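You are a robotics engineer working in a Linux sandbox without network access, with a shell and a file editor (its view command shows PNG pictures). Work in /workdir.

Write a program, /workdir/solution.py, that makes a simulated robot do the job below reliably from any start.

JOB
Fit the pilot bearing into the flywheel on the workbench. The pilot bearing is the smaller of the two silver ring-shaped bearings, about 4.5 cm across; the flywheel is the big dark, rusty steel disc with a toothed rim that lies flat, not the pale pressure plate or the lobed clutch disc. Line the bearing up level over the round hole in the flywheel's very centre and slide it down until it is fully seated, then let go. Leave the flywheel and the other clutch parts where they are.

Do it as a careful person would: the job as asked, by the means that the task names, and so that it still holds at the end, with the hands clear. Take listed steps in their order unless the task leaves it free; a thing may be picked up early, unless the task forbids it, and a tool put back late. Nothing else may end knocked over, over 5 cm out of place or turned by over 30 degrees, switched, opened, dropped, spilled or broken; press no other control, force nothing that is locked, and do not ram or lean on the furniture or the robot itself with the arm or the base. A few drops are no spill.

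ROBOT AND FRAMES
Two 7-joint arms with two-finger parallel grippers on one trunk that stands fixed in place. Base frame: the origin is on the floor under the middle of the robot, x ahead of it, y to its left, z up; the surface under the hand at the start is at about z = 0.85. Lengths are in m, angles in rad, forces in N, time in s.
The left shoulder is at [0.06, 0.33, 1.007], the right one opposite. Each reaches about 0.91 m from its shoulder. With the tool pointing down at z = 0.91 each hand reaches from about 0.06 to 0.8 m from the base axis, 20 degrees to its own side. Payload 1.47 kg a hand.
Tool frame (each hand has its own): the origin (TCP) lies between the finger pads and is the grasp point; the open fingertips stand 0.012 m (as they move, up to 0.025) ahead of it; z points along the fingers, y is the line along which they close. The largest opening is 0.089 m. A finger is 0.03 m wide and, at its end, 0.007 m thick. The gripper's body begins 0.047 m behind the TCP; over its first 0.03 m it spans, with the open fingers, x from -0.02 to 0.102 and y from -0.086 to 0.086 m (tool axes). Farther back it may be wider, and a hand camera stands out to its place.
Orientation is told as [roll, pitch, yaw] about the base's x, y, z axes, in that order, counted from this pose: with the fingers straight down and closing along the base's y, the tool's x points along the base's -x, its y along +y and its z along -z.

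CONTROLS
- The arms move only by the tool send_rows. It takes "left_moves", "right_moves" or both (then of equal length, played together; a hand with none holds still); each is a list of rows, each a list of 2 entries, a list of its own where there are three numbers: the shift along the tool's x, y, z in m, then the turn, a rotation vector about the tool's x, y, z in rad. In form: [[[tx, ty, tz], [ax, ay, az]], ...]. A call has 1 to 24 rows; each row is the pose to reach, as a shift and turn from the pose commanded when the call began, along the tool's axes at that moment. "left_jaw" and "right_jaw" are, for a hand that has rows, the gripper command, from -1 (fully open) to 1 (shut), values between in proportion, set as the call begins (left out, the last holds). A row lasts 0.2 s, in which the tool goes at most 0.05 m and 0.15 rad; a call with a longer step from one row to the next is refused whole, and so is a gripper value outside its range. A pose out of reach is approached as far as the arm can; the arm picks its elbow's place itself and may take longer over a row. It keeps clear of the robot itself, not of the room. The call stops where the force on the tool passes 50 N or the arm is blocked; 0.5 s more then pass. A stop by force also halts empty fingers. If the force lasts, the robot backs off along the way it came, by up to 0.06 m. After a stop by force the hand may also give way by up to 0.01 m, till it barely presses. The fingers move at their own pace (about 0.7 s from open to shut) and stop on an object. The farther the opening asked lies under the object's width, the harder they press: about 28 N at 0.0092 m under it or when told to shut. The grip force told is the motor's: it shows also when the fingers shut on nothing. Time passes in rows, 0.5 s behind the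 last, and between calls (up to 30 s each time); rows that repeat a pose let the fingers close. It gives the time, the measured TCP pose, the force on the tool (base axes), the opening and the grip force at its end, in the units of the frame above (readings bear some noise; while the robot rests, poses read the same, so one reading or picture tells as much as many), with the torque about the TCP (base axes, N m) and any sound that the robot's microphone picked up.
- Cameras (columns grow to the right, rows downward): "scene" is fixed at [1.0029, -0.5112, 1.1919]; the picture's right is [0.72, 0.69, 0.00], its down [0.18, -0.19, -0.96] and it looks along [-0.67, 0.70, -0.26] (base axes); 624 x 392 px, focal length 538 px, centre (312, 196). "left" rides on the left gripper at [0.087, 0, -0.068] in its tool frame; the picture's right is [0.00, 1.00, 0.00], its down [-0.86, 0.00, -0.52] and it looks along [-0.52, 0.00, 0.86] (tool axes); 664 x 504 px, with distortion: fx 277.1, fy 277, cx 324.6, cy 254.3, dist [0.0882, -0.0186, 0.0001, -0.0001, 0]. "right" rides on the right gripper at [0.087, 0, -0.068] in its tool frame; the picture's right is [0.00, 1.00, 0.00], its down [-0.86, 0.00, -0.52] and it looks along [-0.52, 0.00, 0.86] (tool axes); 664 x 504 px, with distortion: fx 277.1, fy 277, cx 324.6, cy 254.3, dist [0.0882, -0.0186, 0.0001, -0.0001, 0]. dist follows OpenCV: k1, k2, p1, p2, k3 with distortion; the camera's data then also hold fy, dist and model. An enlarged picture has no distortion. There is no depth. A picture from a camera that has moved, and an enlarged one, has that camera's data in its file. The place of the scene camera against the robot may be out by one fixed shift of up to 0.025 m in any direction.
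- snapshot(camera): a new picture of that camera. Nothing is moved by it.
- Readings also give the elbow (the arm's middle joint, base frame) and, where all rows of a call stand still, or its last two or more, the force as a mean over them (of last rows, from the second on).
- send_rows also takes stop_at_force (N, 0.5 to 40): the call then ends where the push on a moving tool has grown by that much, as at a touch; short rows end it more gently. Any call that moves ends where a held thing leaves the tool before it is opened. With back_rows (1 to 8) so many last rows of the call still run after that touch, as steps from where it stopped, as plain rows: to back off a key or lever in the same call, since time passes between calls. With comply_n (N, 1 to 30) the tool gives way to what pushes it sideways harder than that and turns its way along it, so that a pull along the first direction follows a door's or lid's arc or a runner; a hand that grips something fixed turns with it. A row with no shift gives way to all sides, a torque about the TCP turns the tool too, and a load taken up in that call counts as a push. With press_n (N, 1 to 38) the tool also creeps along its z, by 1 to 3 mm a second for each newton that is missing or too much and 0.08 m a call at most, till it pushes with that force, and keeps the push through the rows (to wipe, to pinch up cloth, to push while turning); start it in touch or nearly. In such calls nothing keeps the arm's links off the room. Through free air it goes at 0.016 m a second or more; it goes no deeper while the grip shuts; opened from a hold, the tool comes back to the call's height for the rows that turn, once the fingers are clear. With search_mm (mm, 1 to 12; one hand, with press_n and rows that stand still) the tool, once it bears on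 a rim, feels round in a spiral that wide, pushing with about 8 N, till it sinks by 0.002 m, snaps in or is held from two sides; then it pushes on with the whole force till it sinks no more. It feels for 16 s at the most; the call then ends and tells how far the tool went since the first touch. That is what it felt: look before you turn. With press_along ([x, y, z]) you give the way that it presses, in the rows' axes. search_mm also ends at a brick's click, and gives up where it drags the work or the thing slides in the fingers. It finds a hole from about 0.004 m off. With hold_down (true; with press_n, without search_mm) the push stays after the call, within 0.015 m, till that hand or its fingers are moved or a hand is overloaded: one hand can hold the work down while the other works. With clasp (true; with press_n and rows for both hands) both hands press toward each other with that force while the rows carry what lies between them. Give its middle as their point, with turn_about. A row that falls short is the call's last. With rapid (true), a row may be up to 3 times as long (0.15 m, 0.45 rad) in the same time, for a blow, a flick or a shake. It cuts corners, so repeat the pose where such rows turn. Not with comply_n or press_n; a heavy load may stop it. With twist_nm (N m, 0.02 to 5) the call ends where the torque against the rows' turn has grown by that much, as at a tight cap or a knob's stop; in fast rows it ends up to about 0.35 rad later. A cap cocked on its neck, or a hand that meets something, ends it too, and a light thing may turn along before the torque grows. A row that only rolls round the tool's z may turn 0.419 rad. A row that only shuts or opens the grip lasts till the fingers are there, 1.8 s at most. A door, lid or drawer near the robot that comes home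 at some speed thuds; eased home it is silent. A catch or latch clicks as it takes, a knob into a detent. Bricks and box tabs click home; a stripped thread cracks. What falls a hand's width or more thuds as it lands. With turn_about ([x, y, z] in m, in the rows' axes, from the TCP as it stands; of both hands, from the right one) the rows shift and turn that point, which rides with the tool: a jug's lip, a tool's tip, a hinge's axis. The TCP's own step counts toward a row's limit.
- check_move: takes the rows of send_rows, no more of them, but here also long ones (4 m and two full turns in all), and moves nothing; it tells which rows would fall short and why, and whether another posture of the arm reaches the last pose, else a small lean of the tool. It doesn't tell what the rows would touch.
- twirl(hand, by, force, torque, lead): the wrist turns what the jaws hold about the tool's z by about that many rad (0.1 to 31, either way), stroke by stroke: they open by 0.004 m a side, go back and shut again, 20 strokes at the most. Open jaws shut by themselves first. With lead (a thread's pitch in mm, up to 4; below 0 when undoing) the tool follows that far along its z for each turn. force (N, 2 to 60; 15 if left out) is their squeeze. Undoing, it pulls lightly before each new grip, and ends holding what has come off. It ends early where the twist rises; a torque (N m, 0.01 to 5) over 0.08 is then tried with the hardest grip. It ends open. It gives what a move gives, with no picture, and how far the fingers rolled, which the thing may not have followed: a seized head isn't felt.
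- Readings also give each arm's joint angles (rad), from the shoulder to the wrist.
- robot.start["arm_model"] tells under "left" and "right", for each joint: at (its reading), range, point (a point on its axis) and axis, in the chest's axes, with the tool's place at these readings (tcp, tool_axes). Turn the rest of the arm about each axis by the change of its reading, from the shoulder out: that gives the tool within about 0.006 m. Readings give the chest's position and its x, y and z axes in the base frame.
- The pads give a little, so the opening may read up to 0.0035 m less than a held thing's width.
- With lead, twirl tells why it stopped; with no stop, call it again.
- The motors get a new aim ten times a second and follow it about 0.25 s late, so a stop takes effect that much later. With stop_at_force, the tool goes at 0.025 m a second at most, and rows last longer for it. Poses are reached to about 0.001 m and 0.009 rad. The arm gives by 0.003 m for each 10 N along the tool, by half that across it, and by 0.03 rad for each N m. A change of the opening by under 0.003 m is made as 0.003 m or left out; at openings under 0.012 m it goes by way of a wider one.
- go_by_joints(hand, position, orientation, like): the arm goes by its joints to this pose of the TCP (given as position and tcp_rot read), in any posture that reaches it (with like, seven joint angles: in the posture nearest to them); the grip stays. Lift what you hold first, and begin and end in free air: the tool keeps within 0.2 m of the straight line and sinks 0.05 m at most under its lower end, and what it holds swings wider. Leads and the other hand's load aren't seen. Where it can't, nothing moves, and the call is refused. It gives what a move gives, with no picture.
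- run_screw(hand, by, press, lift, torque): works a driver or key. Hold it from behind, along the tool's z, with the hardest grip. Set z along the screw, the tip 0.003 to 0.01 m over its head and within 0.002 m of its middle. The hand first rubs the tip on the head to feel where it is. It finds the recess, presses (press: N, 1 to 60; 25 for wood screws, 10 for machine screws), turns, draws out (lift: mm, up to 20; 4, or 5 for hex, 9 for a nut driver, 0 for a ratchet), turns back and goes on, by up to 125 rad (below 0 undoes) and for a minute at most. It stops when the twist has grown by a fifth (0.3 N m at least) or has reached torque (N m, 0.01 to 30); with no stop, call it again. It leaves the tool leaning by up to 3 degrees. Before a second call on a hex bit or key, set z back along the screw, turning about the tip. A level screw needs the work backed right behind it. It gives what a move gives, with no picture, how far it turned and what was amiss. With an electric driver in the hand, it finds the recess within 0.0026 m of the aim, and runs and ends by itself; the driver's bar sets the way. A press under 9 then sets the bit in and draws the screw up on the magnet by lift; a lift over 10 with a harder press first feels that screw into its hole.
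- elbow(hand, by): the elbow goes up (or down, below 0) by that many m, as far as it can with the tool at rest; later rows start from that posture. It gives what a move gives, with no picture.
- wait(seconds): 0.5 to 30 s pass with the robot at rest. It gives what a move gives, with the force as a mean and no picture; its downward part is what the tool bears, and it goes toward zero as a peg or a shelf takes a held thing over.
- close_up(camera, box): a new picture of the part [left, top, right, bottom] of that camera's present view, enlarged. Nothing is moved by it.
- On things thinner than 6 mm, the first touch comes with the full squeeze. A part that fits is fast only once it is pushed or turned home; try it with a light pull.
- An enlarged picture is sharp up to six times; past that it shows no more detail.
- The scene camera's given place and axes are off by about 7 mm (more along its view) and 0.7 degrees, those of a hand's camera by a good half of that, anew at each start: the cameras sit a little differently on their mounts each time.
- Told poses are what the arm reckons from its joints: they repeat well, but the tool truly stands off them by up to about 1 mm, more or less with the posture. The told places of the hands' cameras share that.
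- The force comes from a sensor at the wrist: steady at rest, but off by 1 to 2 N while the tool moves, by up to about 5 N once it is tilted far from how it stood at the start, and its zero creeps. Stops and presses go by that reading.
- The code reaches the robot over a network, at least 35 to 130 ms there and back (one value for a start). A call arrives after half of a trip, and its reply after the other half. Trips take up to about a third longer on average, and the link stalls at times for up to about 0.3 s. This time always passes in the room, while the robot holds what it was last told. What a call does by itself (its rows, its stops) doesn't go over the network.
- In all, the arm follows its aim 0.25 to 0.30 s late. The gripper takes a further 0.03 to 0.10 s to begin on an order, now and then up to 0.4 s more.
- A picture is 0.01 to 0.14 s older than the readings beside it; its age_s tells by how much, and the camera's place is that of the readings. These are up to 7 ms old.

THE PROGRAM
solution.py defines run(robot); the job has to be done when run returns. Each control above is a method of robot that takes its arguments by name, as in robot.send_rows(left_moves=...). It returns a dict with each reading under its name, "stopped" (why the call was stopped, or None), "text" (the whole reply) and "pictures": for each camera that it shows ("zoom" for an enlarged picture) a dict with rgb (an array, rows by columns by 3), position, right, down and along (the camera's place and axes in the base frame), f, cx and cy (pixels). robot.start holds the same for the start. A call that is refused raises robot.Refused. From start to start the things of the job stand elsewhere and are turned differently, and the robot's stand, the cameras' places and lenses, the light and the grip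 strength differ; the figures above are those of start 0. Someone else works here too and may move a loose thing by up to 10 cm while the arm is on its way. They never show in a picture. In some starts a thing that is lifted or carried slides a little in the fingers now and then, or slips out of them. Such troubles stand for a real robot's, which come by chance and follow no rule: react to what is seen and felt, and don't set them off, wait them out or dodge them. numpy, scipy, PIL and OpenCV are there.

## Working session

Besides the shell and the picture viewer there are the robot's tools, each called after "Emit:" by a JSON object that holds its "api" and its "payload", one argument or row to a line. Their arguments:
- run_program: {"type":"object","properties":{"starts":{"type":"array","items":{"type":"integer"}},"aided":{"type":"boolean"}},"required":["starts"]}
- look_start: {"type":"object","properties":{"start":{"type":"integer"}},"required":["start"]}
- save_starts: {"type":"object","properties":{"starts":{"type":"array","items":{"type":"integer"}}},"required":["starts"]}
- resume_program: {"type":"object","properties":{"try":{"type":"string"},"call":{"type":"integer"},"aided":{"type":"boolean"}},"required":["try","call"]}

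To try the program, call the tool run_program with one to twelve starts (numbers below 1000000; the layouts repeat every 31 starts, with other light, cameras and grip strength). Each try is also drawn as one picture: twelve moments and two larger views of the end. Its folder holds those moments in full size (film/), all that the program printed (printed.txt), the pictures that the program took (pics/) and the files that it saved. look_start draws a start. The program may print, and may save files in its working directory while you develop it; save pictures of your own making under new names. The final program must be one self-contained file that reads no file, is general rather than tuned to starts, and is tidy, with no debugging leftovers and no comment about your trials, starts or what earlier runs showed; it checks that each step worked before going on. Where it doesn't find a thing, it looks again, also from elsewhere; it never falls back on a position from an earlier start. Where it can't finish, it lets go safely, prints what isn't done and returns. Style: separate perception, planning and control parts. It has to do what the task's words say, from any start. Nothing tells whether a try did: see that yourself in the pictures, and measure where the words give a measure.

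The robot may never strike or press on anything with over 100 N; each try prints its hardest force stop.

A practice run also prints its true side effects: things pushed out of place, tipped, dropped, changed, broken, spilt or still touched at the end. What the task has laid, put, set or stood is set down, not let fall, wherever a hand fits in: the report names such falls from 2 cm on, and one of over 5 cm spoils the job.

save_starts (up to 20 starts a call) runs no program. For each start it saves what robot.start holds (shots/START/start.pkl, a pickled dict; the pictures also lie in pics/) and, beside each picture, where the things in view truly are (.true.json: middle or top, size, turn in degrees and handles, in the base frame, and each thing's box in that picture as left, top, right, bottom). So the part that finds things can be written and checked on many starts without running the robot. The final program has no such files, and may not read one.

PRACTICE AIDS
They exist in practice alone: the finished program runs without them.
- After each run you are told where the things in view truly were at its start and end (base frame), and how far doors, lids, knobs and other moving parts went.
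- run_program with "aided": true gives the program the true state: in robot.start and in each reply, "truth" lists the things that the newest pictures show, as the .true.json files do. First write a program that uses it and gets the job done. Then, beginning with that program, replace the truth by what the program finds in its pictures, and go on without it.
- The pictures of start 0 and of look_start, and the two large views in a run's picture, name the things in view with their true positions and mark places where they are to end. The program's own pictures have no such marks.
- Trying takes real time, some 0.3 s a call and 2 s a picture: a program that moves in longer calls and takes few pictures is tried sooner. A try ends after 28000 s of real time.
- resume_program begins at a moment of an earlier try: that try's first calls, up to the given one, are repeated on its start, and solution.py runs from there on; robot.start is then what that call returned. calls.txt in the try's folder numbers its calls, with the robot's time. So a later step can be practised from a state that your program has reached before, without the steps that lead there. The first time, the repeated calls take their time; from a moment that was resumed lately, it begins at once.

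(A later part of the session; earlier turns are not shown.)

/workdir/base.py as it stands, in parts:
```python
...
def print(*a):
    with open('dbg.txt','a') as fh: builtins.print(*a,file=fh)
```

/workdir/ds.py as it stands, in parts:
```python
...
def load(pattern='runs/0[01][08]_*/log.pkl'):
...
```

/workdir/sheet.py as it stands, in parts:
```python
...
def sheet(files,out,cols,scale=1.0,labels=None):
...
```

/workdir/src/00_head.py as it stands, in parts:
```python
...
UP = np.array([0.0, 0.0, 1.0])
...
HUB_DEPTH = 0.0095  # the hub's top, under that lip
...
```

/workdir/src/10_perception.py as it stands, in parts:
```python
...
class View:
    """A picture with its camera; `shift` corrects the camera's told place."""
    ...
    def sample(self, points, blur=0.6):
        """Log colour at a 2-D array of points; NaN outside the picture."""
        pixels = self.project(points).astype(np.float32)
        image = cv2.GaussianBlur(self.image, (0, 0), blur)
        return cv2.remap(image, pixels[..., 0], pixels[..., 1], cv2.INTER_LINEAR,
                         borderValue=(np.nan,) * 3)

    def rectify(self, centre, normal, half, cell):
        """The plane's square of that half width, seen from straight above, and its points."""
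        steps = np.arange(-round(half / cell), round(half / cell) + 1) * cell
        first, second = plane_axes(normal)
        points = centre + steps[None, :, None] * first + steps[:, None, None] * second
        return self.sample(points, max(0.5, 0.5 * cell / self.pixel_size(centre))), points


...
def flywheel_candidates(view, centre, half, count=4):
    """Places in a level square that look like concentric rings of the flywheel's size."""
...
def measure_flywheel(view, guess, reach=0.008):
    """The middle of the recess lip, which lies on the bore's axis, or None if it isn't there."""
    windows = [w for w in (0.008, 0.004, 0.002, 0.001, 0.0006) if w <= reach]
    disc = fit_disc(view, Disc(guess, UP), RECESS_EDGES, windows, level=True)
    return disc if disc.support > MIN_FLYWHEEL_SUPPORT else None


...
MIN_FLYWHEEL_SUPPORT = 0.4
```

```bash
cd /workdir && ls && cat src/00_head.py src/10_perception.py
```

```text
base.py
ds.py
ex1.py
ex2.py
ex3.py
ex4.py
ex5.py
geo.py
kin.py
pics
runs
sheet.py
shots
solution.py
src
start0
t_per.py
tab.py
v
vr.py
"""Fit the pilot bearing into the centre bore of the flywheel.

One hand does the job. It leans outward, with its camera on the far side: so it reaches the
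flywheel, and the camera looks almost straight down. The fingers take the bearing by the upper
part of its wall, lead the lower part into the bore, let it slide home and press it onto its seat.

The parts of this file: dimensions, perception, planning, control, and the job itself.
Lengths are in m, angles in rad, forces in N; places are in the base frame unless said otherwise.
"""
from dataclasses import dataclass

import cv2
import numpy as np
from scipy.ndimage import gaussian_filter1d
from scipy.optimize import least_squares
from scipy.spatial.transform import Rotation

# --------------------------------------------------------------------------------------------
# Dimensions
# --------------------------------------------------------------------------------------------

UP = np.array([0.0, 0.0, 1.0])
BENCH_Z = 0.85  # roughly; the true heights are seen and felt

# A round part is known by its circular edges: (radius, height over the part's reference plane,
# +1 if it gets brighter outward, -1 if darker, 0 if either).
BEARING_RADIUS = 0.022
BEARING_HEIGHT = 0.011
BEARING_EDGES = (  # both borders of the inner and of the outer race, on the top face
    (0.00847, 0.0, 0),
    (0.01154, 0.0, -1),
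    (0.01810, 0.0, 1),
    (0.02096, 0.0, 0),
)

FLYWHEEL_RADIUS = 0.137
RECESS_RADIUS = 0.0666  # the lip between the rusty face and the sunken hub: the reference plane
HUB_DEPTH = 0.0095  # the hub's top, under that lip
BORE_DEPTH = 0.0165  # the bearing's seat, under the hub's top
BORE_RADIUS = 0.0225
HOLE_RING_RADIUS = 0.049  # the hub's outer ring of holes
HOLE_COUNT = 13
RECESS_EDGES = ((RECESS_RADIUS, 0.0, 1),)


def unit(vector):
    return vector / np.linalg.norm(vector)


def horizontal(heading):
    return np.array([np.cos(heading), np.sin(heading), 0.0])


def heading_of(vector):
    return float(np.arctan2(vector[1], vector[0]))


def flat_distance(a, b):
    return float(np.hypot(a[0] - b[0], a[1] - b[1]))


def plane_axes(normal):
    first = unit(np.cross([0.0, 1.0, 0.0], normal))
    return first, np.cross(normal, first)


# --------------------------------------------------------------------------------------------
# Perception
# --------------------------------------------------------------------------------------------


@dataclass
class Disc:
    """The pose of a round part: the middle and the normal of its reference plane."""

    centre: np.ndarray
    normal: np.ndarray
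    support: float = 0.0  # the share of its edges that the picture shows where they should be

    @property
    def tilt(self):
        return float(np.arccos(np.clip(self.normal[2], -1.0, 1.0)))


class View:
    """A picture with its camera; `shift` corrects the camera's told place."""

    def __init__(self, picture, shift=0.0):
        self.position = np.asarray(picture["position"], float) + shift
        self.axes = np.array([picture["right"], picture["down"], picture["along"]], float)
        self.focal = np.array([picture["f"], picture.get("fy", picture["f"])], float)
        self.middle = np.array([picture["cx"], picture["cy"]], float)
        self.distortion = picture.get("dist")
        self.image = np.log(np.asarray(picture["rgb"], np.float32) + 20.0)
        self.size = np.array(self.image.shape[1::-1])

    def project(self, points):
        local = (np.asarray(points) - self.position) @ self.axes.T
        depth = np.maximum(local[..., 2], 1e-3)
        x, y = local[..., 0] / depth, local[..., 1] / depth
        if self.distortion is not None:
            k1, k2, p1, p2, k3 = self.distortion
            r2 = np.minimum(x * x + y * y, 2.5)
            gain = 1 + r2 * (k1 + r2 * (k2 + r2 * k3))
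            x, y = (x * gain + 2 * p1 * x * y + p2 * (r2 + 2 * x * x),
                    y * gain + 2 * p2 * x * y + p1 * (r2 + 2 * y * y))
        return np.stack([x, y], -1) * self.focal + self.middle

    def pixel_size(self, point):
        return float(np.linalg.norm(point - self.position) / self.focal[0])

    def sample(self, points, blur=0.6):
        """Log colour at a 2-D array of points; NaN outside the picture."""
        pixels = self.project(points).astype(np.float32)
        image = cv2.GaussianBlur(self.image, (0, 0), blur)
        return cv2.remap(image, pixels[..., 0], pixels[..., 1], cv2.INTER_LINEAR,
                         borderValue=(np.nan,) * 3)

    def rectify(self, centre, normal, half, cell):
        """The plane's square of that half width, seen from straight above, and its points."""
        steps = np.arange(-round(half / cell), round(half / cell) + 1) * cell
        first, second = plane_axes(normal)
        points = centre + steps[None, :, None] * first + steps[:, None, None] * second
        return self.sample(points, max(0.5, 0.5 * cell / self.pixel_size(centre))), points


def edge_directions(patch, floor):
    """Per cell, the edge's normal at double angle; near length 1 if steeper than `floor`."""
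    gy, gx = np.gradient(patch, axis=(0, 1))
    field = np.stack([(gx * gx - gy * gy).mean(2), (2 * gx * gy).mean(2)], -1)
    strength = (gx * gx + gy * gy).mean(2)[..., None]
    return np.nan_to_num(field / (strength + floor ** 2)).astype(np.float32)


def ring_kernel(radii, width, cell):
    """What edge_directions gives for circles of these radii, each blurred to that width."""
    reach = int((max(radii) + 2 * width) / cell)
    y, x = np.mgrid[-reach:reach + 1, -reach:reach + 1] * cell
    distance, angle = np.hypot(x, y), np.arctan2(y, x)
    weight = sum(np.exp(-0.5 * ((distance - r) / width) ** 2) / r for r in radii)
    kernel = np.stack([weight * np.cos(2 * angle), weight * np.sin(2 * angle)], -1)
    return (kernel / weight.sum()).astype(np.float32)


def ring_scores(field, kernel):
    return sum(cv2.filter2D(field[..., k], -1, kernel[..., k], borderType=cv2.BORDER_CONSTANT)
               for k in range(2))


def peaks(scores, points, count, spacing, least):
    """The places of the highest scores, best first, at least `spacing` apart."""
    scores = scores.copy()
    found = []
    while len(found) < count and scores.max() > least:
        place = points[np.unravel_index(np.argmax(scores), scores.shape)]
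        found.append(place)
        scores[np.linalg.norm(points - place, axis=-1) < spacing] = -1.0
    return found


def trace_edges(view, disc, edges, window, count=120):
    """Searches across the model's circles; gives the rays to the edges met, and their circles."""
    first, second = plane_axes(disc.normal)
    angles = np.arange(count) * 2 * np.pi / count
    outward = np.outer(np.cos(angles), first) + np.outer(np.sin(angles), second)
    step = 0.5 * view.pixel_size(disc.centre)
    smooth = max(1.5, window / step / 8)
    inner = int(np.ceil(window / step))
    outer = inner + int(3 * smooth)
    offsets = np.arange(-outer, outer + 1) * step
    rays, circles, in_view = [], [], 0
    for radius, height, polarity in edges:
        middle = disc.centre + height * disc.normal
        profiles = view.sample(middle + outward[:, None] * (radius + offsets)[None, :, None])
        slopes = gaussian_filter1d(profiles, smooth, axis=1, order=1) * smooth
        slopes = slopes[:, outer - inner:outer + inner + 1]
        strength = polarity * slopes.mean(2) if polarity else np.sqrt((slopes ** 2).mean(2))
        seen = np.isfinite(strength).all(1)
        in_view += seen.sum()
        strength = np.nan_to_num(strength)
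        best = np.argmax(strength, 1)
        rows = np.flatnonzero(seen & (best > 0) & (best < 2 * inner) & (strength.max(1) > 0.012))
        left, top, right = (strength[rows, best[rows] + k] for k in (-1, 0, 1))
        fine = 0.5 * (left - right) / np.minimum(left - 2 * top + right, -1e-9)
        found = radius + (best[rows] + fine - inner) * step
        rays.append(middle + outward[rows] * found[:, None] - view.position)
        circles.append(np.tile([radius, height], (len(rows), 1)))
    return np.concatenate(rays), np.concatenate(circles), max(in_view, 0.6 * count * len(edges))


def fit_disc(view, start, edges, windows, level=False):
    """Fits a round part's pose to its edges, searched within ever narrower windows."""
    disc = start
    for window in windows:
        pixel = view.pixel_size(disc.centre)
        rays, circles, in_view = trace_edges(view, disc, edges, max(window, 2 * pixel))
        if len(rays) < 30:
            return Disc(start.centre, start.normal)
        first, second = plane_axes(disc.normal)

        def pose(x, base=disc, first=first, second=second):
            normal = base.normal if level else unit(base.normal + x[3] * first + x[4] * second)
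            return base.centre + 1e-3 * x[:3], normal

        def misses(x, rays=rays, circles=circles, pose=pose):
            centre, normal = pose(x)
            middles = centre - view.position + np.outer(circles[:, 1], normal)
            hits = rays * ((middles @ normal) / (rays @ normal))[:, None]
            return 1e3 * (np.linalg.norm(hits - middles, axis=1) - circles[:, 0])

        x = least_squares(misses, np.zeros(3 if level else 5), loss="cauchy", max_nfev=20,
                          f_scale=1e3 * max(window / 6, pixel / 3)).x
        agreeing = np.abs(misses(x)) < 1e3 * max(0.00012, 0.5 * pixel)
        disc = Disc(*pose(x), support=agreeing.sum() / in_view)
    return disc


def tilted_normals(about, most, step):
    """Normals round `about`, out to the angle `most`, some `step` apart."""
    first, second = plane_axes(about)
    normals = [about]
    for tilt in np.arange(step, most + 1e-6, step):
        for angle in np.linspace(0, 2 * np.pi, round(2 * np.pi * np.sin(tilt) / step), False):
            aside = np.cos(angle) * first + np.sin(angle) * second
            normals.append(np.cos(tilt) * about + np.sin(tilt) * aside)
    return normals


def bearing_candidates(view, centre, half, count=4):
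    """Places in a level square that look like concentric rings of the bearing's size."""
    cell = 0.001
    patch, points = view.rectify(centre, UP, half, cell)
    kernel = ring_kernel([0.0075, 0.0115, 0.018, 0.0215], 0.0015, cell)
    scores = ring_scores(edge_directions(patch, 0.04), kernel)
    return peaks(scores, points, count, 0.025, 0.15)


def measure_bearing(view, guess, reach=0.012, normal=UP, most_tilt=0.0):
    """The pose of the bearing's top face within `reach` of `guess`, or None if it isn't there."""
    cell = 0.0005
    kernel = ring_kernel([edge[0] for edge in BEARING_EDGES], 0.0005, cell)
    starts = []
    for lean in tilted_normals(normal, most_tilt, 0.19):
        for scale in np.arange(0.84, 1.161, 0.04):
            centre = view.position + scale * (guess - view.position)
            patch, points = view.rectify(centre, lean, reach + BEARING_RADIUS, cell)
            scores = ring_scores(edge_directions(patch, 0.02), kernel)
            scores[np.linalg.norm(points - centre, axis=-1) > reach] = -1.0
            best = np.unravel_index(np.argmax(scores), scores.shape)
            starts.append((scores[best], Disc(points[best], lean)))
    starts.sort(key=lambda start: -start[0])
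    windows = (0.0013, 0.0009, 0.0006, 0.0005)
    fits = [fit_disc(view, disc, BEARING_EDGES, windows) for _, disc in starts[:3]]
    best = max(fits, key=lambda disc: disc.support)
    if most_tilt > 0:
        # Circles look much the same when their normal is mirrored in the line of sight.
        sight = unit(view.position - best.centre)
        mirrored = Disc(best.centre, 2 * (best.normal @ sight) * sight - best.normal)
        best = max(best, fit_disc(view, mirrored, BEARING_EDGES, windows), key=lambda d: d.support)
    return best if best.support > MIN_BEARING_SUPPORT else None


def flywheel_candidates(view, centre, half, count=4):
    """Places in a level square that look like concentric rings of the flywheel's size."""
    cell = 0.002
    patch, points = view.rectify(centre, UP, half, cell)
    kernel = ring_kernel([BORE_RADIUS, RECESS_RADIUS, 0.108], 0.003, cell)
    scores = ring_scores(edge_directions(patch, 0.05), kernel)
    return peaks(scores, points, count, 0.06, 0.12)


def has_hole_ring(view, disc):
    """Whether the hub's ring of holes shows: that tells the flywheel from the other discs."""
    angles = np.arange(256) * 2 * np.pi / 256
    outward = np.stack([np.cos(angles), np.sin(angles), 0 * angles], -1)
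    radii = HOLE_RING_RADIUS + np.linspace(-0.004, 0.004, 5)
    ring = view.sample(disc.centre - HUB_DEPTH * UP + outward[:, None] * radii[None, :, None])
    if not np.isfinite(ring).all():
        return False
    power = (np.abs(np.fft.rfft(ring.mean(1), axis=0)) ** 2).sum(1)
    return 6 + int(np.argmax(power[6:40])) == HOLE_COUNT


def measure_flywheel(view, guess, reach=0.008):
    """The middle of the recess lip, which lies on the bore's axis, or None if it isn't there."""
    windows = [w for w in (0.008, 0.004, 0.002, 0.001, 0.0006) if w <= reach]
    disc = fit_disc(view, Disc(guess, UP), RECESS_EDGES, windows, level=True)
    return disc if disc.support > MIN_FLYWHEEL_SUPPORT else None


MIN_BEARING_SUPPORT = 0.5
MIN_FLYWHEEL_SUPPORT = 0.4
```

```bash
cd /workdir && cat base.py ex4.py && cat t_per.py && cat kin.py && cat sheet.py vr.py ds.py
```

```text
import numpy as np, cv2, pickle
from scipy.spatial.transform import Rotation as Rot
R0=np.diag([-1.,1,-1])
def lean(head,tilt):
    return Rot.from_euler('z',head).as_matrix()@Rot.from_euler('y',-tilt).as_matrix()@np.diag([1.,-1,-1])
class Arm:
    last={}
    def __init__(s,robot,side):
        s.robot=robot;s.side=side;s.r=robot.start
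    @property
    def p(s): return np.array(s.r[s.side+'_position'])
    @property
    def R(s): return Rot.from_euler('xyz',s.r[s.side+'_tcp_rot']).as_matrix()@R0
    def show(s,tag=''):
        r=s.r;k=s.side
        print(tag,'t',r['t'],r[k+'_position'],r[k+'_tcp_rot'],'F',r[k+'_contact_force'],'T',r[k+'_torque'],'op',r[k+'_opening'],r[k+'_gripper_force'],'q',r[k+'_joint angles'],r['stopped'],list(r.get('pictures',{})))
    def move(s,p,R=None,step=0.04,hold=0,jaw=None,**kw):
        p=np.array(p,float)
        R=s.R if R is None else R
        d=s.R.T@(p-s.p);w=Rot.from_matrix(s.R.T@R).as_rotvec()
        n=max(1,int(np.ceil(max(np.linalg.norm(d)/step,np.linalg.norm(w)/0.14))))
        m=min(n,24-hold)
        rows=[[(d*k/n).tolist(),(w*k/n).tolist()] for k in range(1,m+1)]
        rows+=[rows[-1]]*hold
        a={s.side+'_moves':rows}
        if jaw is not None:a[s.side+'_jaw']=jaw
        s.r=s.robot.send_rows(**a,**kw);Arm.last=s.r
        if m<n and not s.r['stopped']: return s.move(p,R,step,hold,jaw,**kw)
        return s.r
def truth(r,name):
    for t in r['truth']:
        if t['name']==name: return t
LOG=[]
def keep(tag,r):
    LOG.append((tag,r,dict(Arm.last)));pickle.dump(LOG,open('log.pkl','wb'))
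def proj(pic,P):
    d=np.array(P)-pic['position'];z=d@pic['along']
    return np.array([pic['cx']+pic['f']*(d@pic['right'])/z,pic['cy']+pic['f']*(d@pic['down'])/z]),z
def scene_zoom(robot,P,half=0.06):
    pic=robot.start['pictures']['scene'];c,z=proj(pic,P);r=half*pic['f']/z
    H,W=pic['rgb'].shape[:2]
    box=[max(0,int(c[0]-r)),max(0,int(c[1]-r*.63)),min(W,int(c[0]+r)),min(H,int(c[1]+r*.63))]
    try: return robot.close_up(camera='scene',box=box)
    except robot.Refused as e: print('refused',e)
def tip(op): return 0.012+np.sqrt(0.055**2-(0.035465-(0.0887-op)/2)**2)-0.04204
def jaw(op): return 1-2*op/0.0887
def corner(op): return np.array([-0.015,0,tip(op)])
def tb(r):
    t=truth(r,'pilot bearing');print('   truth',t and (t['centre'],t['tilt'],t['foot_top_z']))

import builtins
def print(*a):
    with open('dbg.txt','a') as fh: builtins.print(*a,file=fh)
def zoom(robot,A,P,half,ref):
    pic=ref['pictures'][A.side]
    Rr=Rot.from_euler('xyz',ref[A.side+'_tcp_rot']).as_matrix()@R0;pr=np.array(ref[A.side+'_position'])
    Q=Rr@(A.R.T@(np.array(P)-A.p))+pr
    c,z=proj(pic,Q);r=half*pic['f']/z
    box=[max(0,int(c[0]-r*1.32)),max(0,int(c[1]-r)),min(664,int(c[0]+r*1.32)),min(504,int(c[1]+r))]
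    return robot.close_up(camera=A.side,box=box)
def run(robot):
    st=robot.start
    b=np.array(truth(st,'pilot bearing')['centre']);f=np.array(truth(st,"flywheel's centre bore")['top'])
    side='left' if f[1]>0 else 'right';sg=1 if side=='left' else -1
    A=Arm(robot,side);O=Arm(robot,'right' if sg>0 else 'left')
    def rel(r):
        t=truth(r,'pilot bearing')
        if t is None: print('   no truth');return
        c=A.p+A.R@corner(0.044);u=A.R[:,0]*[1,1,0];u/=np.linalg.norm(u);d=np.array(t['centre'])-c
        print('   truth',t['centre'],'tilt',t['tilt'],'rel',np.round(1e3*np.array([d@u,d@np.cross([0,0,1],u),d[2]]),1),'op',A.r[side+'_opening'])
    def settle(p,R,n=1):
        es=[]
        for k in range(n):
            A.move(p,R,hold=1)
            es.append((np.round(1e3*(A.p-p),1).tolist(),round(1e3*np.linalg.norm(Rot.from_matrix(R.T@A.R).as_rotvec()))))
        print('settle',es)
    O.move([0.30,-sg*0.45,1.15])
    A.move(A.p*[1,1,0]+[0,0,1.16])
    Rs=lean(-sg*0.3,np.radians(30))
    A.r=robot.go_by_joints(hand=side,position=[0.55,sg*0.12,1.10],orientation=Rot.from_matrix(Rs@R0).as_euler('xyz').tolist(),like=[0.5,-0.05,0,2.0,0,0.7,0]);A.show('gbj')
    T=np.radians(22)
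    A.move([0.58,sg*0.08,1.07],lean(-sg*0.3,np.radians(30)),hold=1);A.show('survey')
    keep('survey',robot.snapshot(camera=side))
    h=np.arctan2(f[1]-sg*.33,f[0]-.06);Rf=lean(h,T);uf=np.array([np.cos(h),np.sin(h),0])
    def at(z,back=0): return np.array([f[0],f[1],z+0.005])-(0.003+back)*uf-Rf@corner(0.044)
    A.move(at(0.915,0.053),Rf,hold=1);A.show('overbore')
    keep('overbore',zoom(robot,A,[f[0],f[1],0.88],0.075,st))
    A.move(at(0.96,0.15),Rf)
    for k in range(3):
        hb=np.arctan2(b[1]-sg*.33,b[0]-.06);R=lean(hb,T);u=np.array([np.cos(hb),np.sin(hb),0])
        g=np.array([b[0],b[1],0.85])-0.003*u
        A.move(g+[0,0,0.09]-R@corner(0.06),R,jaw=jaw(0.06),hold=1);A.show('above')
        keep('above',robot.snapshot(camera=side))
        A.move(g+[0,0,0.018]-R@corner(0.06),R,hold=1);A.show('pre')
        r=zoom(robot,A,b+[0,0,0.006],0.04,st);keep('pre',r);rel(r)
        t=truth(r,'pilot bearing') or truth(robot.snapshot(camera=side),'pilot bearing')
        b2=np.array(t['centre'])
        if np.linalg.norm(b2-b)<0.002:break
        b=b2
    A.move(g+[0,0,-0.006]-R@corner(0.06),R,step=0.002,stop_at_force=3)
    z0=(A.p+A.R@corner(A.r[side+'_opening']))[2];print('bench',z0)
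    g[2]=z0+0.005
    settle(g-R@corner(0.044),R)
    A.move(A.p,A.R,jaw=1,hold=3);A.show('grip')
    def held(tag):
        r=zoom(robot,A,A.p+A.R@corner(0.044)+[0,0,0.005],0.032,st);keep(tag,r);rel(r)
    held('grip')
    if A.r[side+'_opening']<0.03:return
    A.move(A.p+[0,0,0.06],R,step=0.02);held('lift')
    A.move(at(0.915,0.053),Rf,step=0.025,hold=1);A.show('back');held('back')
    if A.r[side+'_opening']<0.03:
        keep('lost',robot.snapshot(camera=side));return
    keep('backz',zoom(robot,A,[f[0],f[1],0.88],0.08,st))
    A.move(at(0.89),Rf,step=0.02);settle(at(0.878),Rf)
    r=zoom(robot,A,[f[0],f[1],0.885],0.075,st);keep('hover',r);rel(r)
    def bot(): return np.round(A.p+A.R@corner(0.044),4)
    A.move(A.p+[0,0,-0.012],step=0.001,stop_at_force=2);print('down',bot(),A.r[side+'_contact_force'])
    r=zoom(robot,A,[f[0],f[1],0.885],0.075,st);keep('down',r);rel(r)
    if bot()[2]>0.877:
        dn=(A.R.T@[0,0,-1.]).tolist();z=[[0,0,0],[0,0,0]];t0=A.r['t']
        A.r=robot.send_rows(**{side+'_moves':[z]*3},press_n=4,search_mm=3,press_along=dn);print('search',bot(),A.r['t']-t0,A.r[side+'_contact_force'],A.r['stopped'],[l for l in A.r['text'].split('\n') if 'first touch' in l])
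        r=zoom(robot,A,[f[0],f[1],0.885],0.075,st);keep('search',r);rel(r)
    A.move(A.p,A.R,jaw=jaw(0.056),hold=3)
    A.move(at(0.915,0.053),Rf,hold=1)
    r=zoom(robot,A,[f[0],f[1],0.88],0.075,st);keep('after',r);rel(r)
import time,sys,json
exec(open('src/00_head.py').read()+open('src/10_perception.py').read())
from ds import load,pickle
MIN_BEARING_SUPPORT=0;MIN_FLYWHEEL_SUPPORT=0
if 'c' in sys.argv[1]:
  for s in range(31):
    st=pickle.load(open(f'shots/{s}/start.pkl','rb'));out=[]
    for c in ('left','right'):
        b=[t for t in json.load(open(f'shots/{s}/pics/000_{c}.true.json'))['things'] if t['name']=='pilot bearing'][0]['centre']
        v=View(st['pictures'][c]);cs=bearing_candidates(v,np.array([0.45,0,0.861]),0.45,6)
        d=[flat_distance(p,b) for p in cs];k=int(np.argmin(d)) if d else -1
        out.append((k,len(cs),round(1e3*d[k]) if d else None))
    print(s,out,end='; ')
D=load()
if 'f' in sys.argv[1]:
  for d in D:
    if d['tag']=='survey':
        v=View(d['pic']);f=np.array(d['T']["flywheel's centre bore"]['top'])
        o=[]
        for p in flywheel_candidates(v,np.array([0.7,0,0.884]),0.35):
            m=measure_flywheel(v,p);o.append((round(1e3*flat_distance(p,f)),m and round(float(m.support),2),m and has_hole_ring(v,m),m and round(float(m.centre[2]),3)))
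        print(d['run'],o)
if 'b' in sys.argv[1]:
  for d in D:
    if d['tag'] in('pre','grip','lift','back','hover','down','search','after') and 'pilot bearing' in d['T']:
        v=View(d['pic']);T=d['T']['pilot bearing'];b=np.array(T['centre'])+[0,0,0.0055];t0=time.time()
        m=measure_bearing(v,b);s=''
        if d['tag'] in('hover','down','search','after'):
            f=np.array(d['T']["flywheel's centre bore"]['top'])+[0,0,0.027];w=measure_flywheel(v,f);s=f"fly {np.round(1e3*(w.centre-f),1)} {w.support:.2f} rel {np.round(1e3*(m.centre-w.centre),2)}"
        print(d['run'][4:],d['tag'],*((np.round(1e3*(m.centre-b),1),f'{np.degrees(m.tilt):.1f}/{T["tilt"]} s={m.support:.2f}') if m else ('none',)),s)
  print(time.time()-t0)
import pickle,numpy as np
from scipy.spatial.transform import Rotation as Rot
from scipy.optimize import least_squares
st=pickle.load(open('shots/0/start.pkl','rb'))
def fk(m,q,chest=np.array([0,0,1.007])):
    R=np.eye(3);t=np.zeros(3);pts=[]
    for a,p,ax,qi in zip(m['at'],m['point'],m['axis'],q):
        p=np.array(p);ax=np.array(ax)/np.linalg.norm(ax)
        pts.append(R@p+t+chest)
        Ri=Rot.from_rotvec(ax*(qi-a)).as_matrix()
        t=t+R@(p-Ri@p);R=R@Ri
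    return R@np.array(m['tcp'])+t+chest,R@np.array(m['tool_axes']).T,pts
def lean(head,tilt):
    return Rot.from_euler('z',head).as_matrix()@Rot.from_euler('y',-tilt).as_matrix()@np.diag([1.,-1,-1])
def ik(m,p,R,q0):
    lo,hi=np.array(m['range']).T
    def f(q):
        a,B,_=fk(m,q);return np.r_[a-p,0.3*Rot.from_matrix(B.T@R).as_rotvec(),1e-4*(q-q0)]
    r=least_squares(f,np.clip(q0,lo+1e-3,hi-1e-3),bounds=(lo,hi));return r.x,np.linalg.norm(r.fun[:6])
if __name__=='__main__':
    m=st['arm_model']['left']
    for p in [(0.691,0.054),(0.741,0.004),(0.791,0.054),(0.791,0.004)]:
        for tilt in (0,10,15,20,25,30,35):
            h=np.arctan2(p[1]-.33,p[0]-.06)
            out=[]
            for z in (0.885,0.95):
                q,e=ik(m,np.array([*p,z]),lean(h,np.radians(tilt)),np.array([0.4,0.8,0,2.5,0,1.2,0]))
                out.append((np.round(q,2),round(e,4)))
            print(p,tilt,out)
import cv2,numpy as np,sys
def sheet(files,out,cols,scale=1.0,labels=None):
    ims=[cv2.imread(f) if isinstance(f,str) else f for f in files]
    h=max(i.shape[0] for i in ims);w=max(i.shape[1] for i in ims)
    rows=(len(ims)+cols-1)//cols
    S=np.zeros((rows*h,cols*w,3),np.uint8)
    for k,i in enumerate(ims):
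        i=i.copy()
        if labels: cv2.putText(i,str(labels[k]),(5,22),0,0.7,(0,255,255),2)
        S[k//cols*h:k//cols*h+i.shape[0],k%cols*w:k%cols*w+i.shape[1]]=i
    if scale!=1: S=cv2.resize(S,None,fx=scale,fy=scale,interpolation=cv2.INTER_AREA if scale<1 else cv2.INTER_CUBIC)
    cv2.imwrite(out,S)
import sys,glob,os
from sheet import *
d=sys.argv[1];fs=sorted(f for f in glob.glob(d+'/pics/*.png') if not os.path.basename(f).startswith('000'))
if len(sys.argv)>2: fs=fs[int(sys.argv[2]):int(sys.argv[3])]
sheet(fs,'v/a.png',3 if len(fs)<=9 else 4,0.8 if len(fs)<=9 else 0.65,labels=[os.path.basename(f) for f in fs])
import pickle,glob,numpy as np,cv2
def load(pattern='runs/0[01][08]_*/log.pkl'):
    out=[]
    for f in sorted(glob.glob(pattern)):
        for e in pickle.load(open(f,'rb')):
            tag,r=e[0],e[1]
            pic=list(r['pictures'].values())[0]
            T={t['name']:t for t in r.get('truth',[])}
            out.append(dict(run=f.split('/')[1],tag=tag,pic=pic,T=T,rd=e[2] if len(e)>2 else None))
    return out
def project(pic,P):
    d=np.asarray(P)-pic['position'];z=d@pic['along'];x=d@pic['right']/z;y=d@pic['down']/z
    if 'dist' in pic:
        k1,k2,p1,p2,k3=pic['dist'];r2=x*x+y*y;g=1+r2*(k1+r2*(k2+r2*k3))
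        x,y=x*g+2*p1*x*y+p2*(r2+2*x*x),y*g+p1*(r2+2*y*y)+2*p2*x*y
    return np.stack([pic['cx']+pic['f']*x,pic['cy']+pic.get('fy',pic['f'])*y],-1)
def rect(pic,c,half,res):
    a=np.arange(-half,half+1e-9,res);X,Y=np.meshgrid(a,a)
    uv=project(pic,np.stack([c[0]-Y,c[1]-X,X*0+c[2]],-1)).astype(np.float32)
    return cv2.remap(pic['rgb'],uv[...,0],uv[...,1],cv2.INTER_LINEAR)
```

```bash
cd /workdir && time python3 t_per.py b 2>&1 | head -120
```

```text
start1 pre [1.3 0.4 2.6] 0.4/0 s=0.67 
start1 pre [1.5 0.5 2.8] 0.4/0 s=0.79 
start1 grip [1.  0.5 1.9] 0.3/0 s=0.73 
start1 lift [2.1 0.5 2.3] 0.3/0 s=0.76 
start1 back [1.8 0.2 2.6] 0.3/0 s=0.83 
start1 hover [ 2.1 -0.6  1.8] 0.3/0 s=0.66 fly [ 2.3 -0.   3.3] 0.48 rel [-0.24  0.45  2.98]
start1 down [ 1.7 -0.5  2.4] 0.4/0 s=0.68 fly [2.3 0.1 3.5] 0.44 rel [0.33 0.48 1.37]
start1 search [1.9 0.4 2.6] 1.0/1 s=0.69 fly [2.9 0.4 3.3] 0.48 rel [-1.03 -0.02 -3.17]
start1 after [ 1.6 -0.4  2.5] 1.4/0 s=0.92 fly [ 2.2 -0.4  2.8] 0.93 rel [ -0.58   0.   -15.84]
start2 pre [ 3.  -1.5  2.9] 0.1/0 s=0.94 
start2 grip [ 2.9 -1.8  1.8] 0.1/0 s=0.89 
start2 lift [ 3. -2.  2.] 0.6/1 s=0.85 
start2 back [ 2.4 -2.2  2.4] 0.9/1 s=0.87 
start2 hover [ 2.5 -3.6  2.8] 0.3/0 s=0.88 fly [ 2.8 -3.   3.3] 0.74 rel [-0.22  0.42  3.94]
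start2 down [ 2.7 -3.2  2.6] 0.2/0 s=0.88 fly [ 2.7 -2.7  3.2] 0.76 rel [ 0.05  0.51 -3.08]
start2 after [ 2.6 -2.8  2.5] 1.0/0 s=0.97 fly [ 2.4 -2.8  3. ] 0.91 rel [  0.19  -0.06 -16.  ]
start18 pre [2.8 1.6 9.7] 0.1/0 s=0.88 
start18 grip [2.8 1.5 9.5] 0.1/0 s=0.93 
start18 lift [3.2 1.3 8.9] 0.7/1 s=0.76 
start18 back [2.  2.5 9.6] 0.2/0 s=0.85 
start18 hover [1.9 2.  9.4] 0.3/0 s=0.85 fly [ 2.7  1.8 -2.9] 0.16 rel [-0.9   1.19 16.77]
start18 down [2.5 2.8 9.5] 0.5/0 s=0.86 fly [ 2.7  1.8 -2.5] 0.19 rel [-0.21  1.05  9.44]
start18 after [1.1 1.9 9.1] 0.9/0 s=0.84 fly [-0.9 -2.5 -2. ] 0.20 rel [ 1.99  4.4  -4.36]
start23 pre [ 0.1  0.5 -0.7] 0.4/0 s=0.81 
start23 grip [-0.4  1.  -1.7] 0.6/0 s=0.91 
start23 lift [-0.2  0.3 -0.5] 0.6/0 s=0.50 
start23 back none 
start25 pre [-9.4 -0.1 31. ] 59.9/0 s=0.22 
start25 pre [-1.1 -3.7  3.5] 0.7/0 s=0.92 
start25 grip [-0.6 -3.2  3.7] 0.8/0 s=0.94 
start25 lift [-0.9 -3.3  3.2] 0.5/0 s=0.83 
start25 back [-0.2 -3.6  3. ] 1.3/2 s=0.88 
start25 hover [ 0.2 -2.9  3.6] 2.4/4 s=0.65 fly [ 0.1 -3.1  3.5] 0.57 rel [-0.83  0.22  1.58]
start25 down [ 0.3 -3.   3.3] 2.4/4 s=0.67 fly [-0.1 -3.1  3.5] 0.58 rel [-0.59  0.11  1.33]
start25 search [ 0.5 -3.6  3.5] 6.9/7 s=0.59 fly [-0.3 -3.1  3.6] 0.54 rel [ 0.84 -0.42 -4.56]
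start25 after [ 0.5 -2.7  5.3] 4.9/0 s=0.50 fly [-0.  -3.3  4. ] 0.90 rel [ -0.43   0.6  -14.24]
start29 pre [ 2.2 -4.1 -5. ] 0.5/0 s=0.86 
start29 grip [ 2.7 -3.8 -5.9] 0.3/0 s=0.88 
start29 lift [ 2.3 -4.1 -5.6] 0.3/1 s=0.84 
start29 back [ 3.  -2.8 -4.4] 0.8/0 s=0.69 
start4 pre [-4.  -1.5 -0.8] 0.5/0 s=0.87 
start4 grip [-3.6 -1.2 -0.6] 0.5/0 s=0.91 
start4 lift [-3.1 -1.5 -1.1] 0.4/0 s=0.74 
start4 back [-3.3 -2.7 -0.9] 0.3/0 s=0.84 
start4 hover [-3.2 -2.5 -0.9] 3.1/3 s=0.53 fly [-3.4 -2.5 -0. ] 0.62 rel [1.23 0.   0.66]
start4 down [-2.6 -2.4 -0.9] 3.6/3 s=0.57 fly [-3.6 -2.3 -0.2] 0.56 rel [ 0.97 -0.07 -5.21]
start4 after [-3.2 -2.3  0.4] 6.4/0 s=0.44 fly [-4.1 -2.7 -1.2] 0.95 rel [ -0.09   0.45 -13.88]
start5 pre [-1.6 -1.2 -4.2] 0.2/0 s=0.80 
start5 grip [-1.7 -1.  -5.5] 0.3/0 s=0.74 
start5 lift [-1.9 -0.7 -5.3] 0.3/0 s=0.73 
start5 back [-1.5  0.5 -5.3] 0.5/0 s=0.82 
start5 hover [-1.9  0.3 -5.7] 2.1/2 s=0.72 fly [-1.2  0.3 -4.3] 0.56 rel [-0.7  -0.97  2.16]
start5 down [-1.4  0.4 -4.9] 1.9/2 s=0.71 fly [-1.3  0.6 -4.2] 0.56 rel [-0.04 -1.15  1.79]
start5 search [-1.8 -0.1 -5.6] 0.5/1 s=0.66 fly [-0.6  0.4 -4.1] 0.60 rel [-1.15 -0.49 -3.01]
start5 after [-1.7  0.8 -4.1] 3.8/0 s=0.54 fly [-1.3  0.5 -4.6] 0.93 rel [ -0.38   0.23 -15.02]
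start6 pre [-3.3  5.1 -2.5] 0.3/0 s=0.96 
start6 grip [-3.1  5.6 -3.4] 0.5/0 s=0.95 
start6 lift [-3.4  5.5 -2.5] 1.1/1 s=0.80 
start6 back [-2.7  5.1 -2.9] 0.8/1 s=0.87 
start6 hover [-2.8  4.8 -3.3] 0.3/0 s=0.87 fly [-2.4  5.2 -2.4] 0.63 rel [-0.41  0.62  2.59]
start6 down [-2.7  5.  -2.8] 0.4/0 s=0.86 fly [-2.7  5.4 -2.2] 0.62 rel [0.05 0.59 1.93]
start6 search [-2.9  5.2 -2.9] 0.4/1 s=0.85 fly [-2.9  5.6 -2.3] 0.63 rel [ 0.02  0.64 -3.1 ]
start6 after [-2.5  5.8 -2.7] 1.0/0 s=0.91 fly [-3.2  5.7 -2.6] 0.95 rel [ -0.31   0.11 -15.65]
start9 pre [-1.2 -2.5  2.2] 0.3/0 s=0.79 
start9 grip [-0.9 -3.   1.1] 0.2/0 s=0.76 
start9 lift [-1.1 -2.3  1.2] 0.1/0 s=0.74 
start9 back [-2.1 -1.5  1.7] 0.1/0 s=0.79 
start9 hover [-2.3 -1.5  1.3] 1.2/1 s=0.71 fly [-1.4 -1.1  2.7] 0.55 rel [ 0.13 -1.38  3.04]
start9 down [-2.2 -1.6  1.4] 1.2/1 s=0.67 fly [-1.5 -1.   2.9] 0.57 rel [ 0.22 -1.56  1.  ]
start9 search [-2.8 -2.   1.8] 13.9/14 s=0.85 fly [-2.  -1.   2.7] 0.57 rel [-1.84 -1.02 -3.38]
start9 after [-1.9 -1.3  2.2] 0.4/0 s=0.97 fly [-2.1 -1.3  2.7] 0.94 rel [  0.23  -0.07 -16.08]
0.3985011577606201
real	0m29.212s
user	0m29.067s
sys	0m0.304s
```

```bash
cd /workdir && ls runs && python3 -c "
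from ds import *
from sheet import sheet
D=load()
ims=[];lab=[]
for d in D:
    if d['run'].startswith('010') and d['tag'] in ('survey','overbore','pre','grip','hover','after'):
        ims.append(d['pic']['rgb'][...,::-1].copy());lab.append(d['run'][4:]+d['tag'])
sheet(ims[:6],'v/a.png',3,0.8,lab)
print(len(ims))
"
```

```text
003_start0
004_start7
005_start7
006_start7
007_start1
007_start2
007_start4
007_start5
007_start6
007_start8
008_start1
008_start2
009_start2
010_start18
010_start23
010_start25
010_start29
010_start4
010_start5
010_start6
010_start9
45
```

View /workdir/v/a.png

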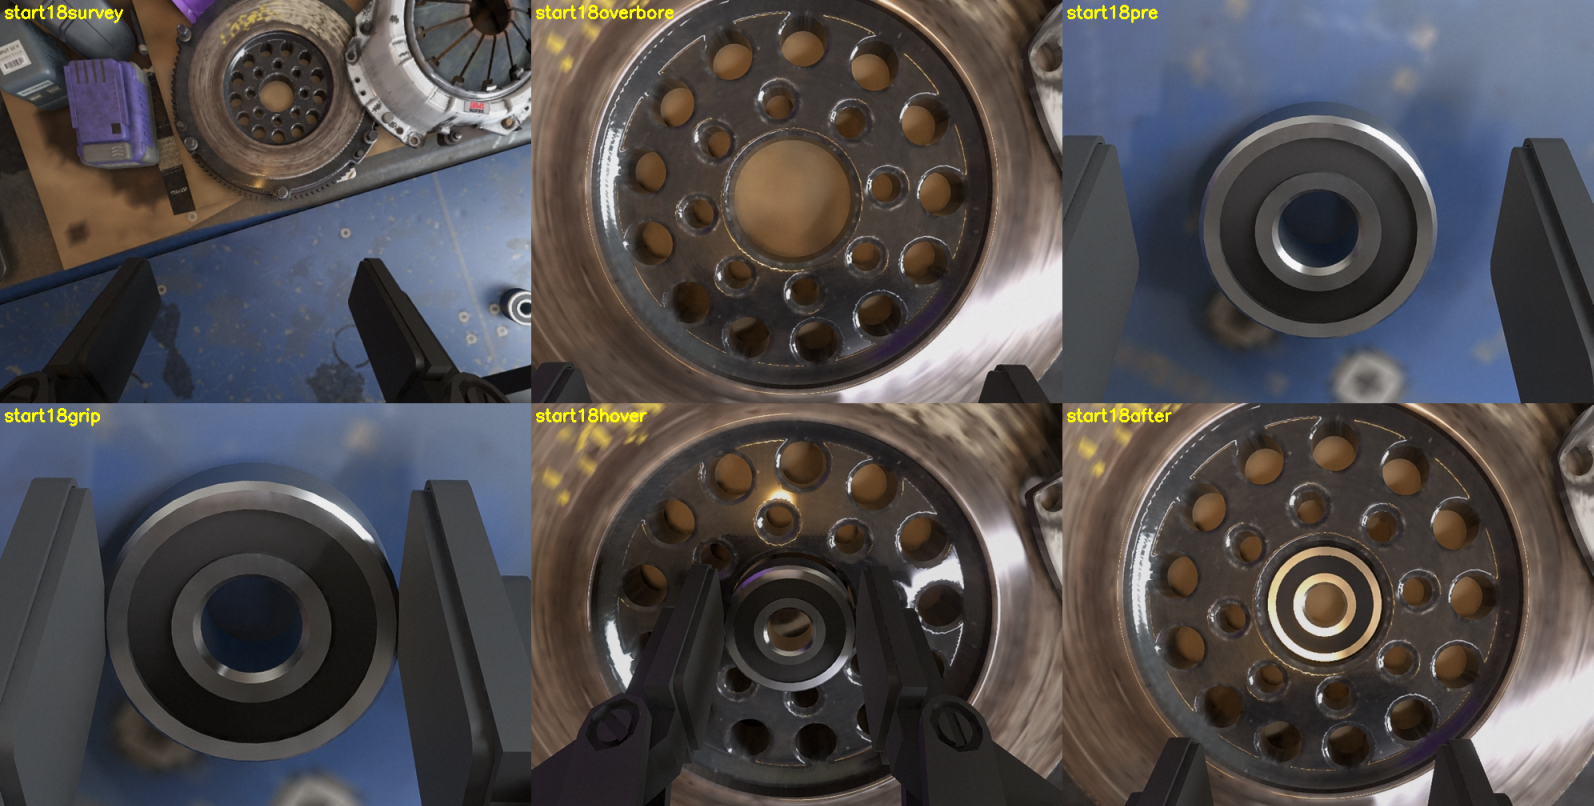

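```bash
cd /workdir && cat > t2.py <<'E'
exec(open('src/00_head.py').read()+open('src/10_perception.py').read())
from ds import load,pickle
from sheet import sheet
MIN_BEARING_SUPPORT=0;MIN_FLYWHEEL_SUPPORT=0
D=load();ims=[];lab=[]
for d in D:
    if d['tag']=='survey':
        v=View(d['pic'])
        p=flywheel_candidates(v,np.array([0.7,0,0.884]),0.35)[0];m=measure_flywheel(v,p)
        angles = np.arange(256) * 2 * np.pi / 256
        outward = np.stack([np.cos(angles), np.sin(angles), 0 * angles], -1)
        o=[]
        for r in (0.047,0.049,0.051,0.053):
            radii = r + np.linspace(-0.003, 0.003, 5)
            ring = v.sample(m.centre - HUB_DEPTH * UP + outward[:, None] * radii[None, :, None])
            power = (np.abs(np.fft.rfft(ring.mean(1), axis=0)) ** 2).sum(1)
            o.append((6+np.argsort(-power[6:40])[:3]).tolist())
        print(d['run'],np.round(m.centre,4),o)
        patch,_=v.rectify(m.centre-HUB_DEPTH*UP,UP,0.075,0.0005)
        ims.append(np.nan_to_num(np.exp(patch)-20).clip(0,255).astype(np.uint8)[::-1,:,::-1].copy());lab.append(d['run'][4:])
for d in D:
    if d['tag']=='after' and d['run'][4:] in('start4','start25','start5','start9','start1'):
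        v=View(d['pic']);T=d['T']['pilot bearing'];b=np.array(T['centre'])+[0,0,0.0055]
        patch,_=v.rectify(b,UP,0.03,0.0002)
        ims.append(np.nan_to_num(np.exp(patch)-20).clip(0,255).astype(np.uint8)[::-1,:,::-1].copy());lab.append(d['run'][4:])
sheet(ims,'v/a.png',5,1,lab)
E
python3 t2.py
```

```text
008_start1 [ 0.743  -0.0475  0.8884] [[25, 12, 13], [25, 12, 13], [25, 13, 14], [14, 13, 25]]
008_start2 [0.6928 0.0519 0.8877] [[12, 13, 25], [12, 13, 25], [12, 13, 25], [13, 12, 39]]
010_start18 [0.7405 0.0062 0.8939] [[12, 25, 13], [25, 12, 13], [14, 13, 25], [14, 13, 25]]
010_start23 [0.7426 0.0539 0.8847] [[12, 25, 11], [25, 12, 13], [25, 14, 12], [14, 13, 25]]
010_start25 [0.6929 0.051  0.8892] [[12, 13, 11], [12, 13, 14], [12, 13, 14], [12, 13, 39]]
010_start29 [0.7452 0.0011 0.88  ] [[12, 25, 13], [12, 25, 13], [13, 14, 25], [14, 13, 25]]
010_start4 [0.7875 0.0506 0.881 ] [[13, 25, 12], [13, 25, 12], [13, 14, 25], [13, 14, 25]]
010_start5 [ 0.79   -0.0445  0.8808] [[13, 25, 12], [13, 25, 12], [13, 25, 14], [13, 14, 25]]
010_start6 [0.7388 0.0592 0.8823] [[12, 25, 13], [25, 12, 13], [25, 14, 12], [14, 25, 13]]
010_start9 [ 0.689  -0.0469  0.8874] [[13, 12, 14], [13, 14, 12], [13, 12, 14], [13, 39, 26]]
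```

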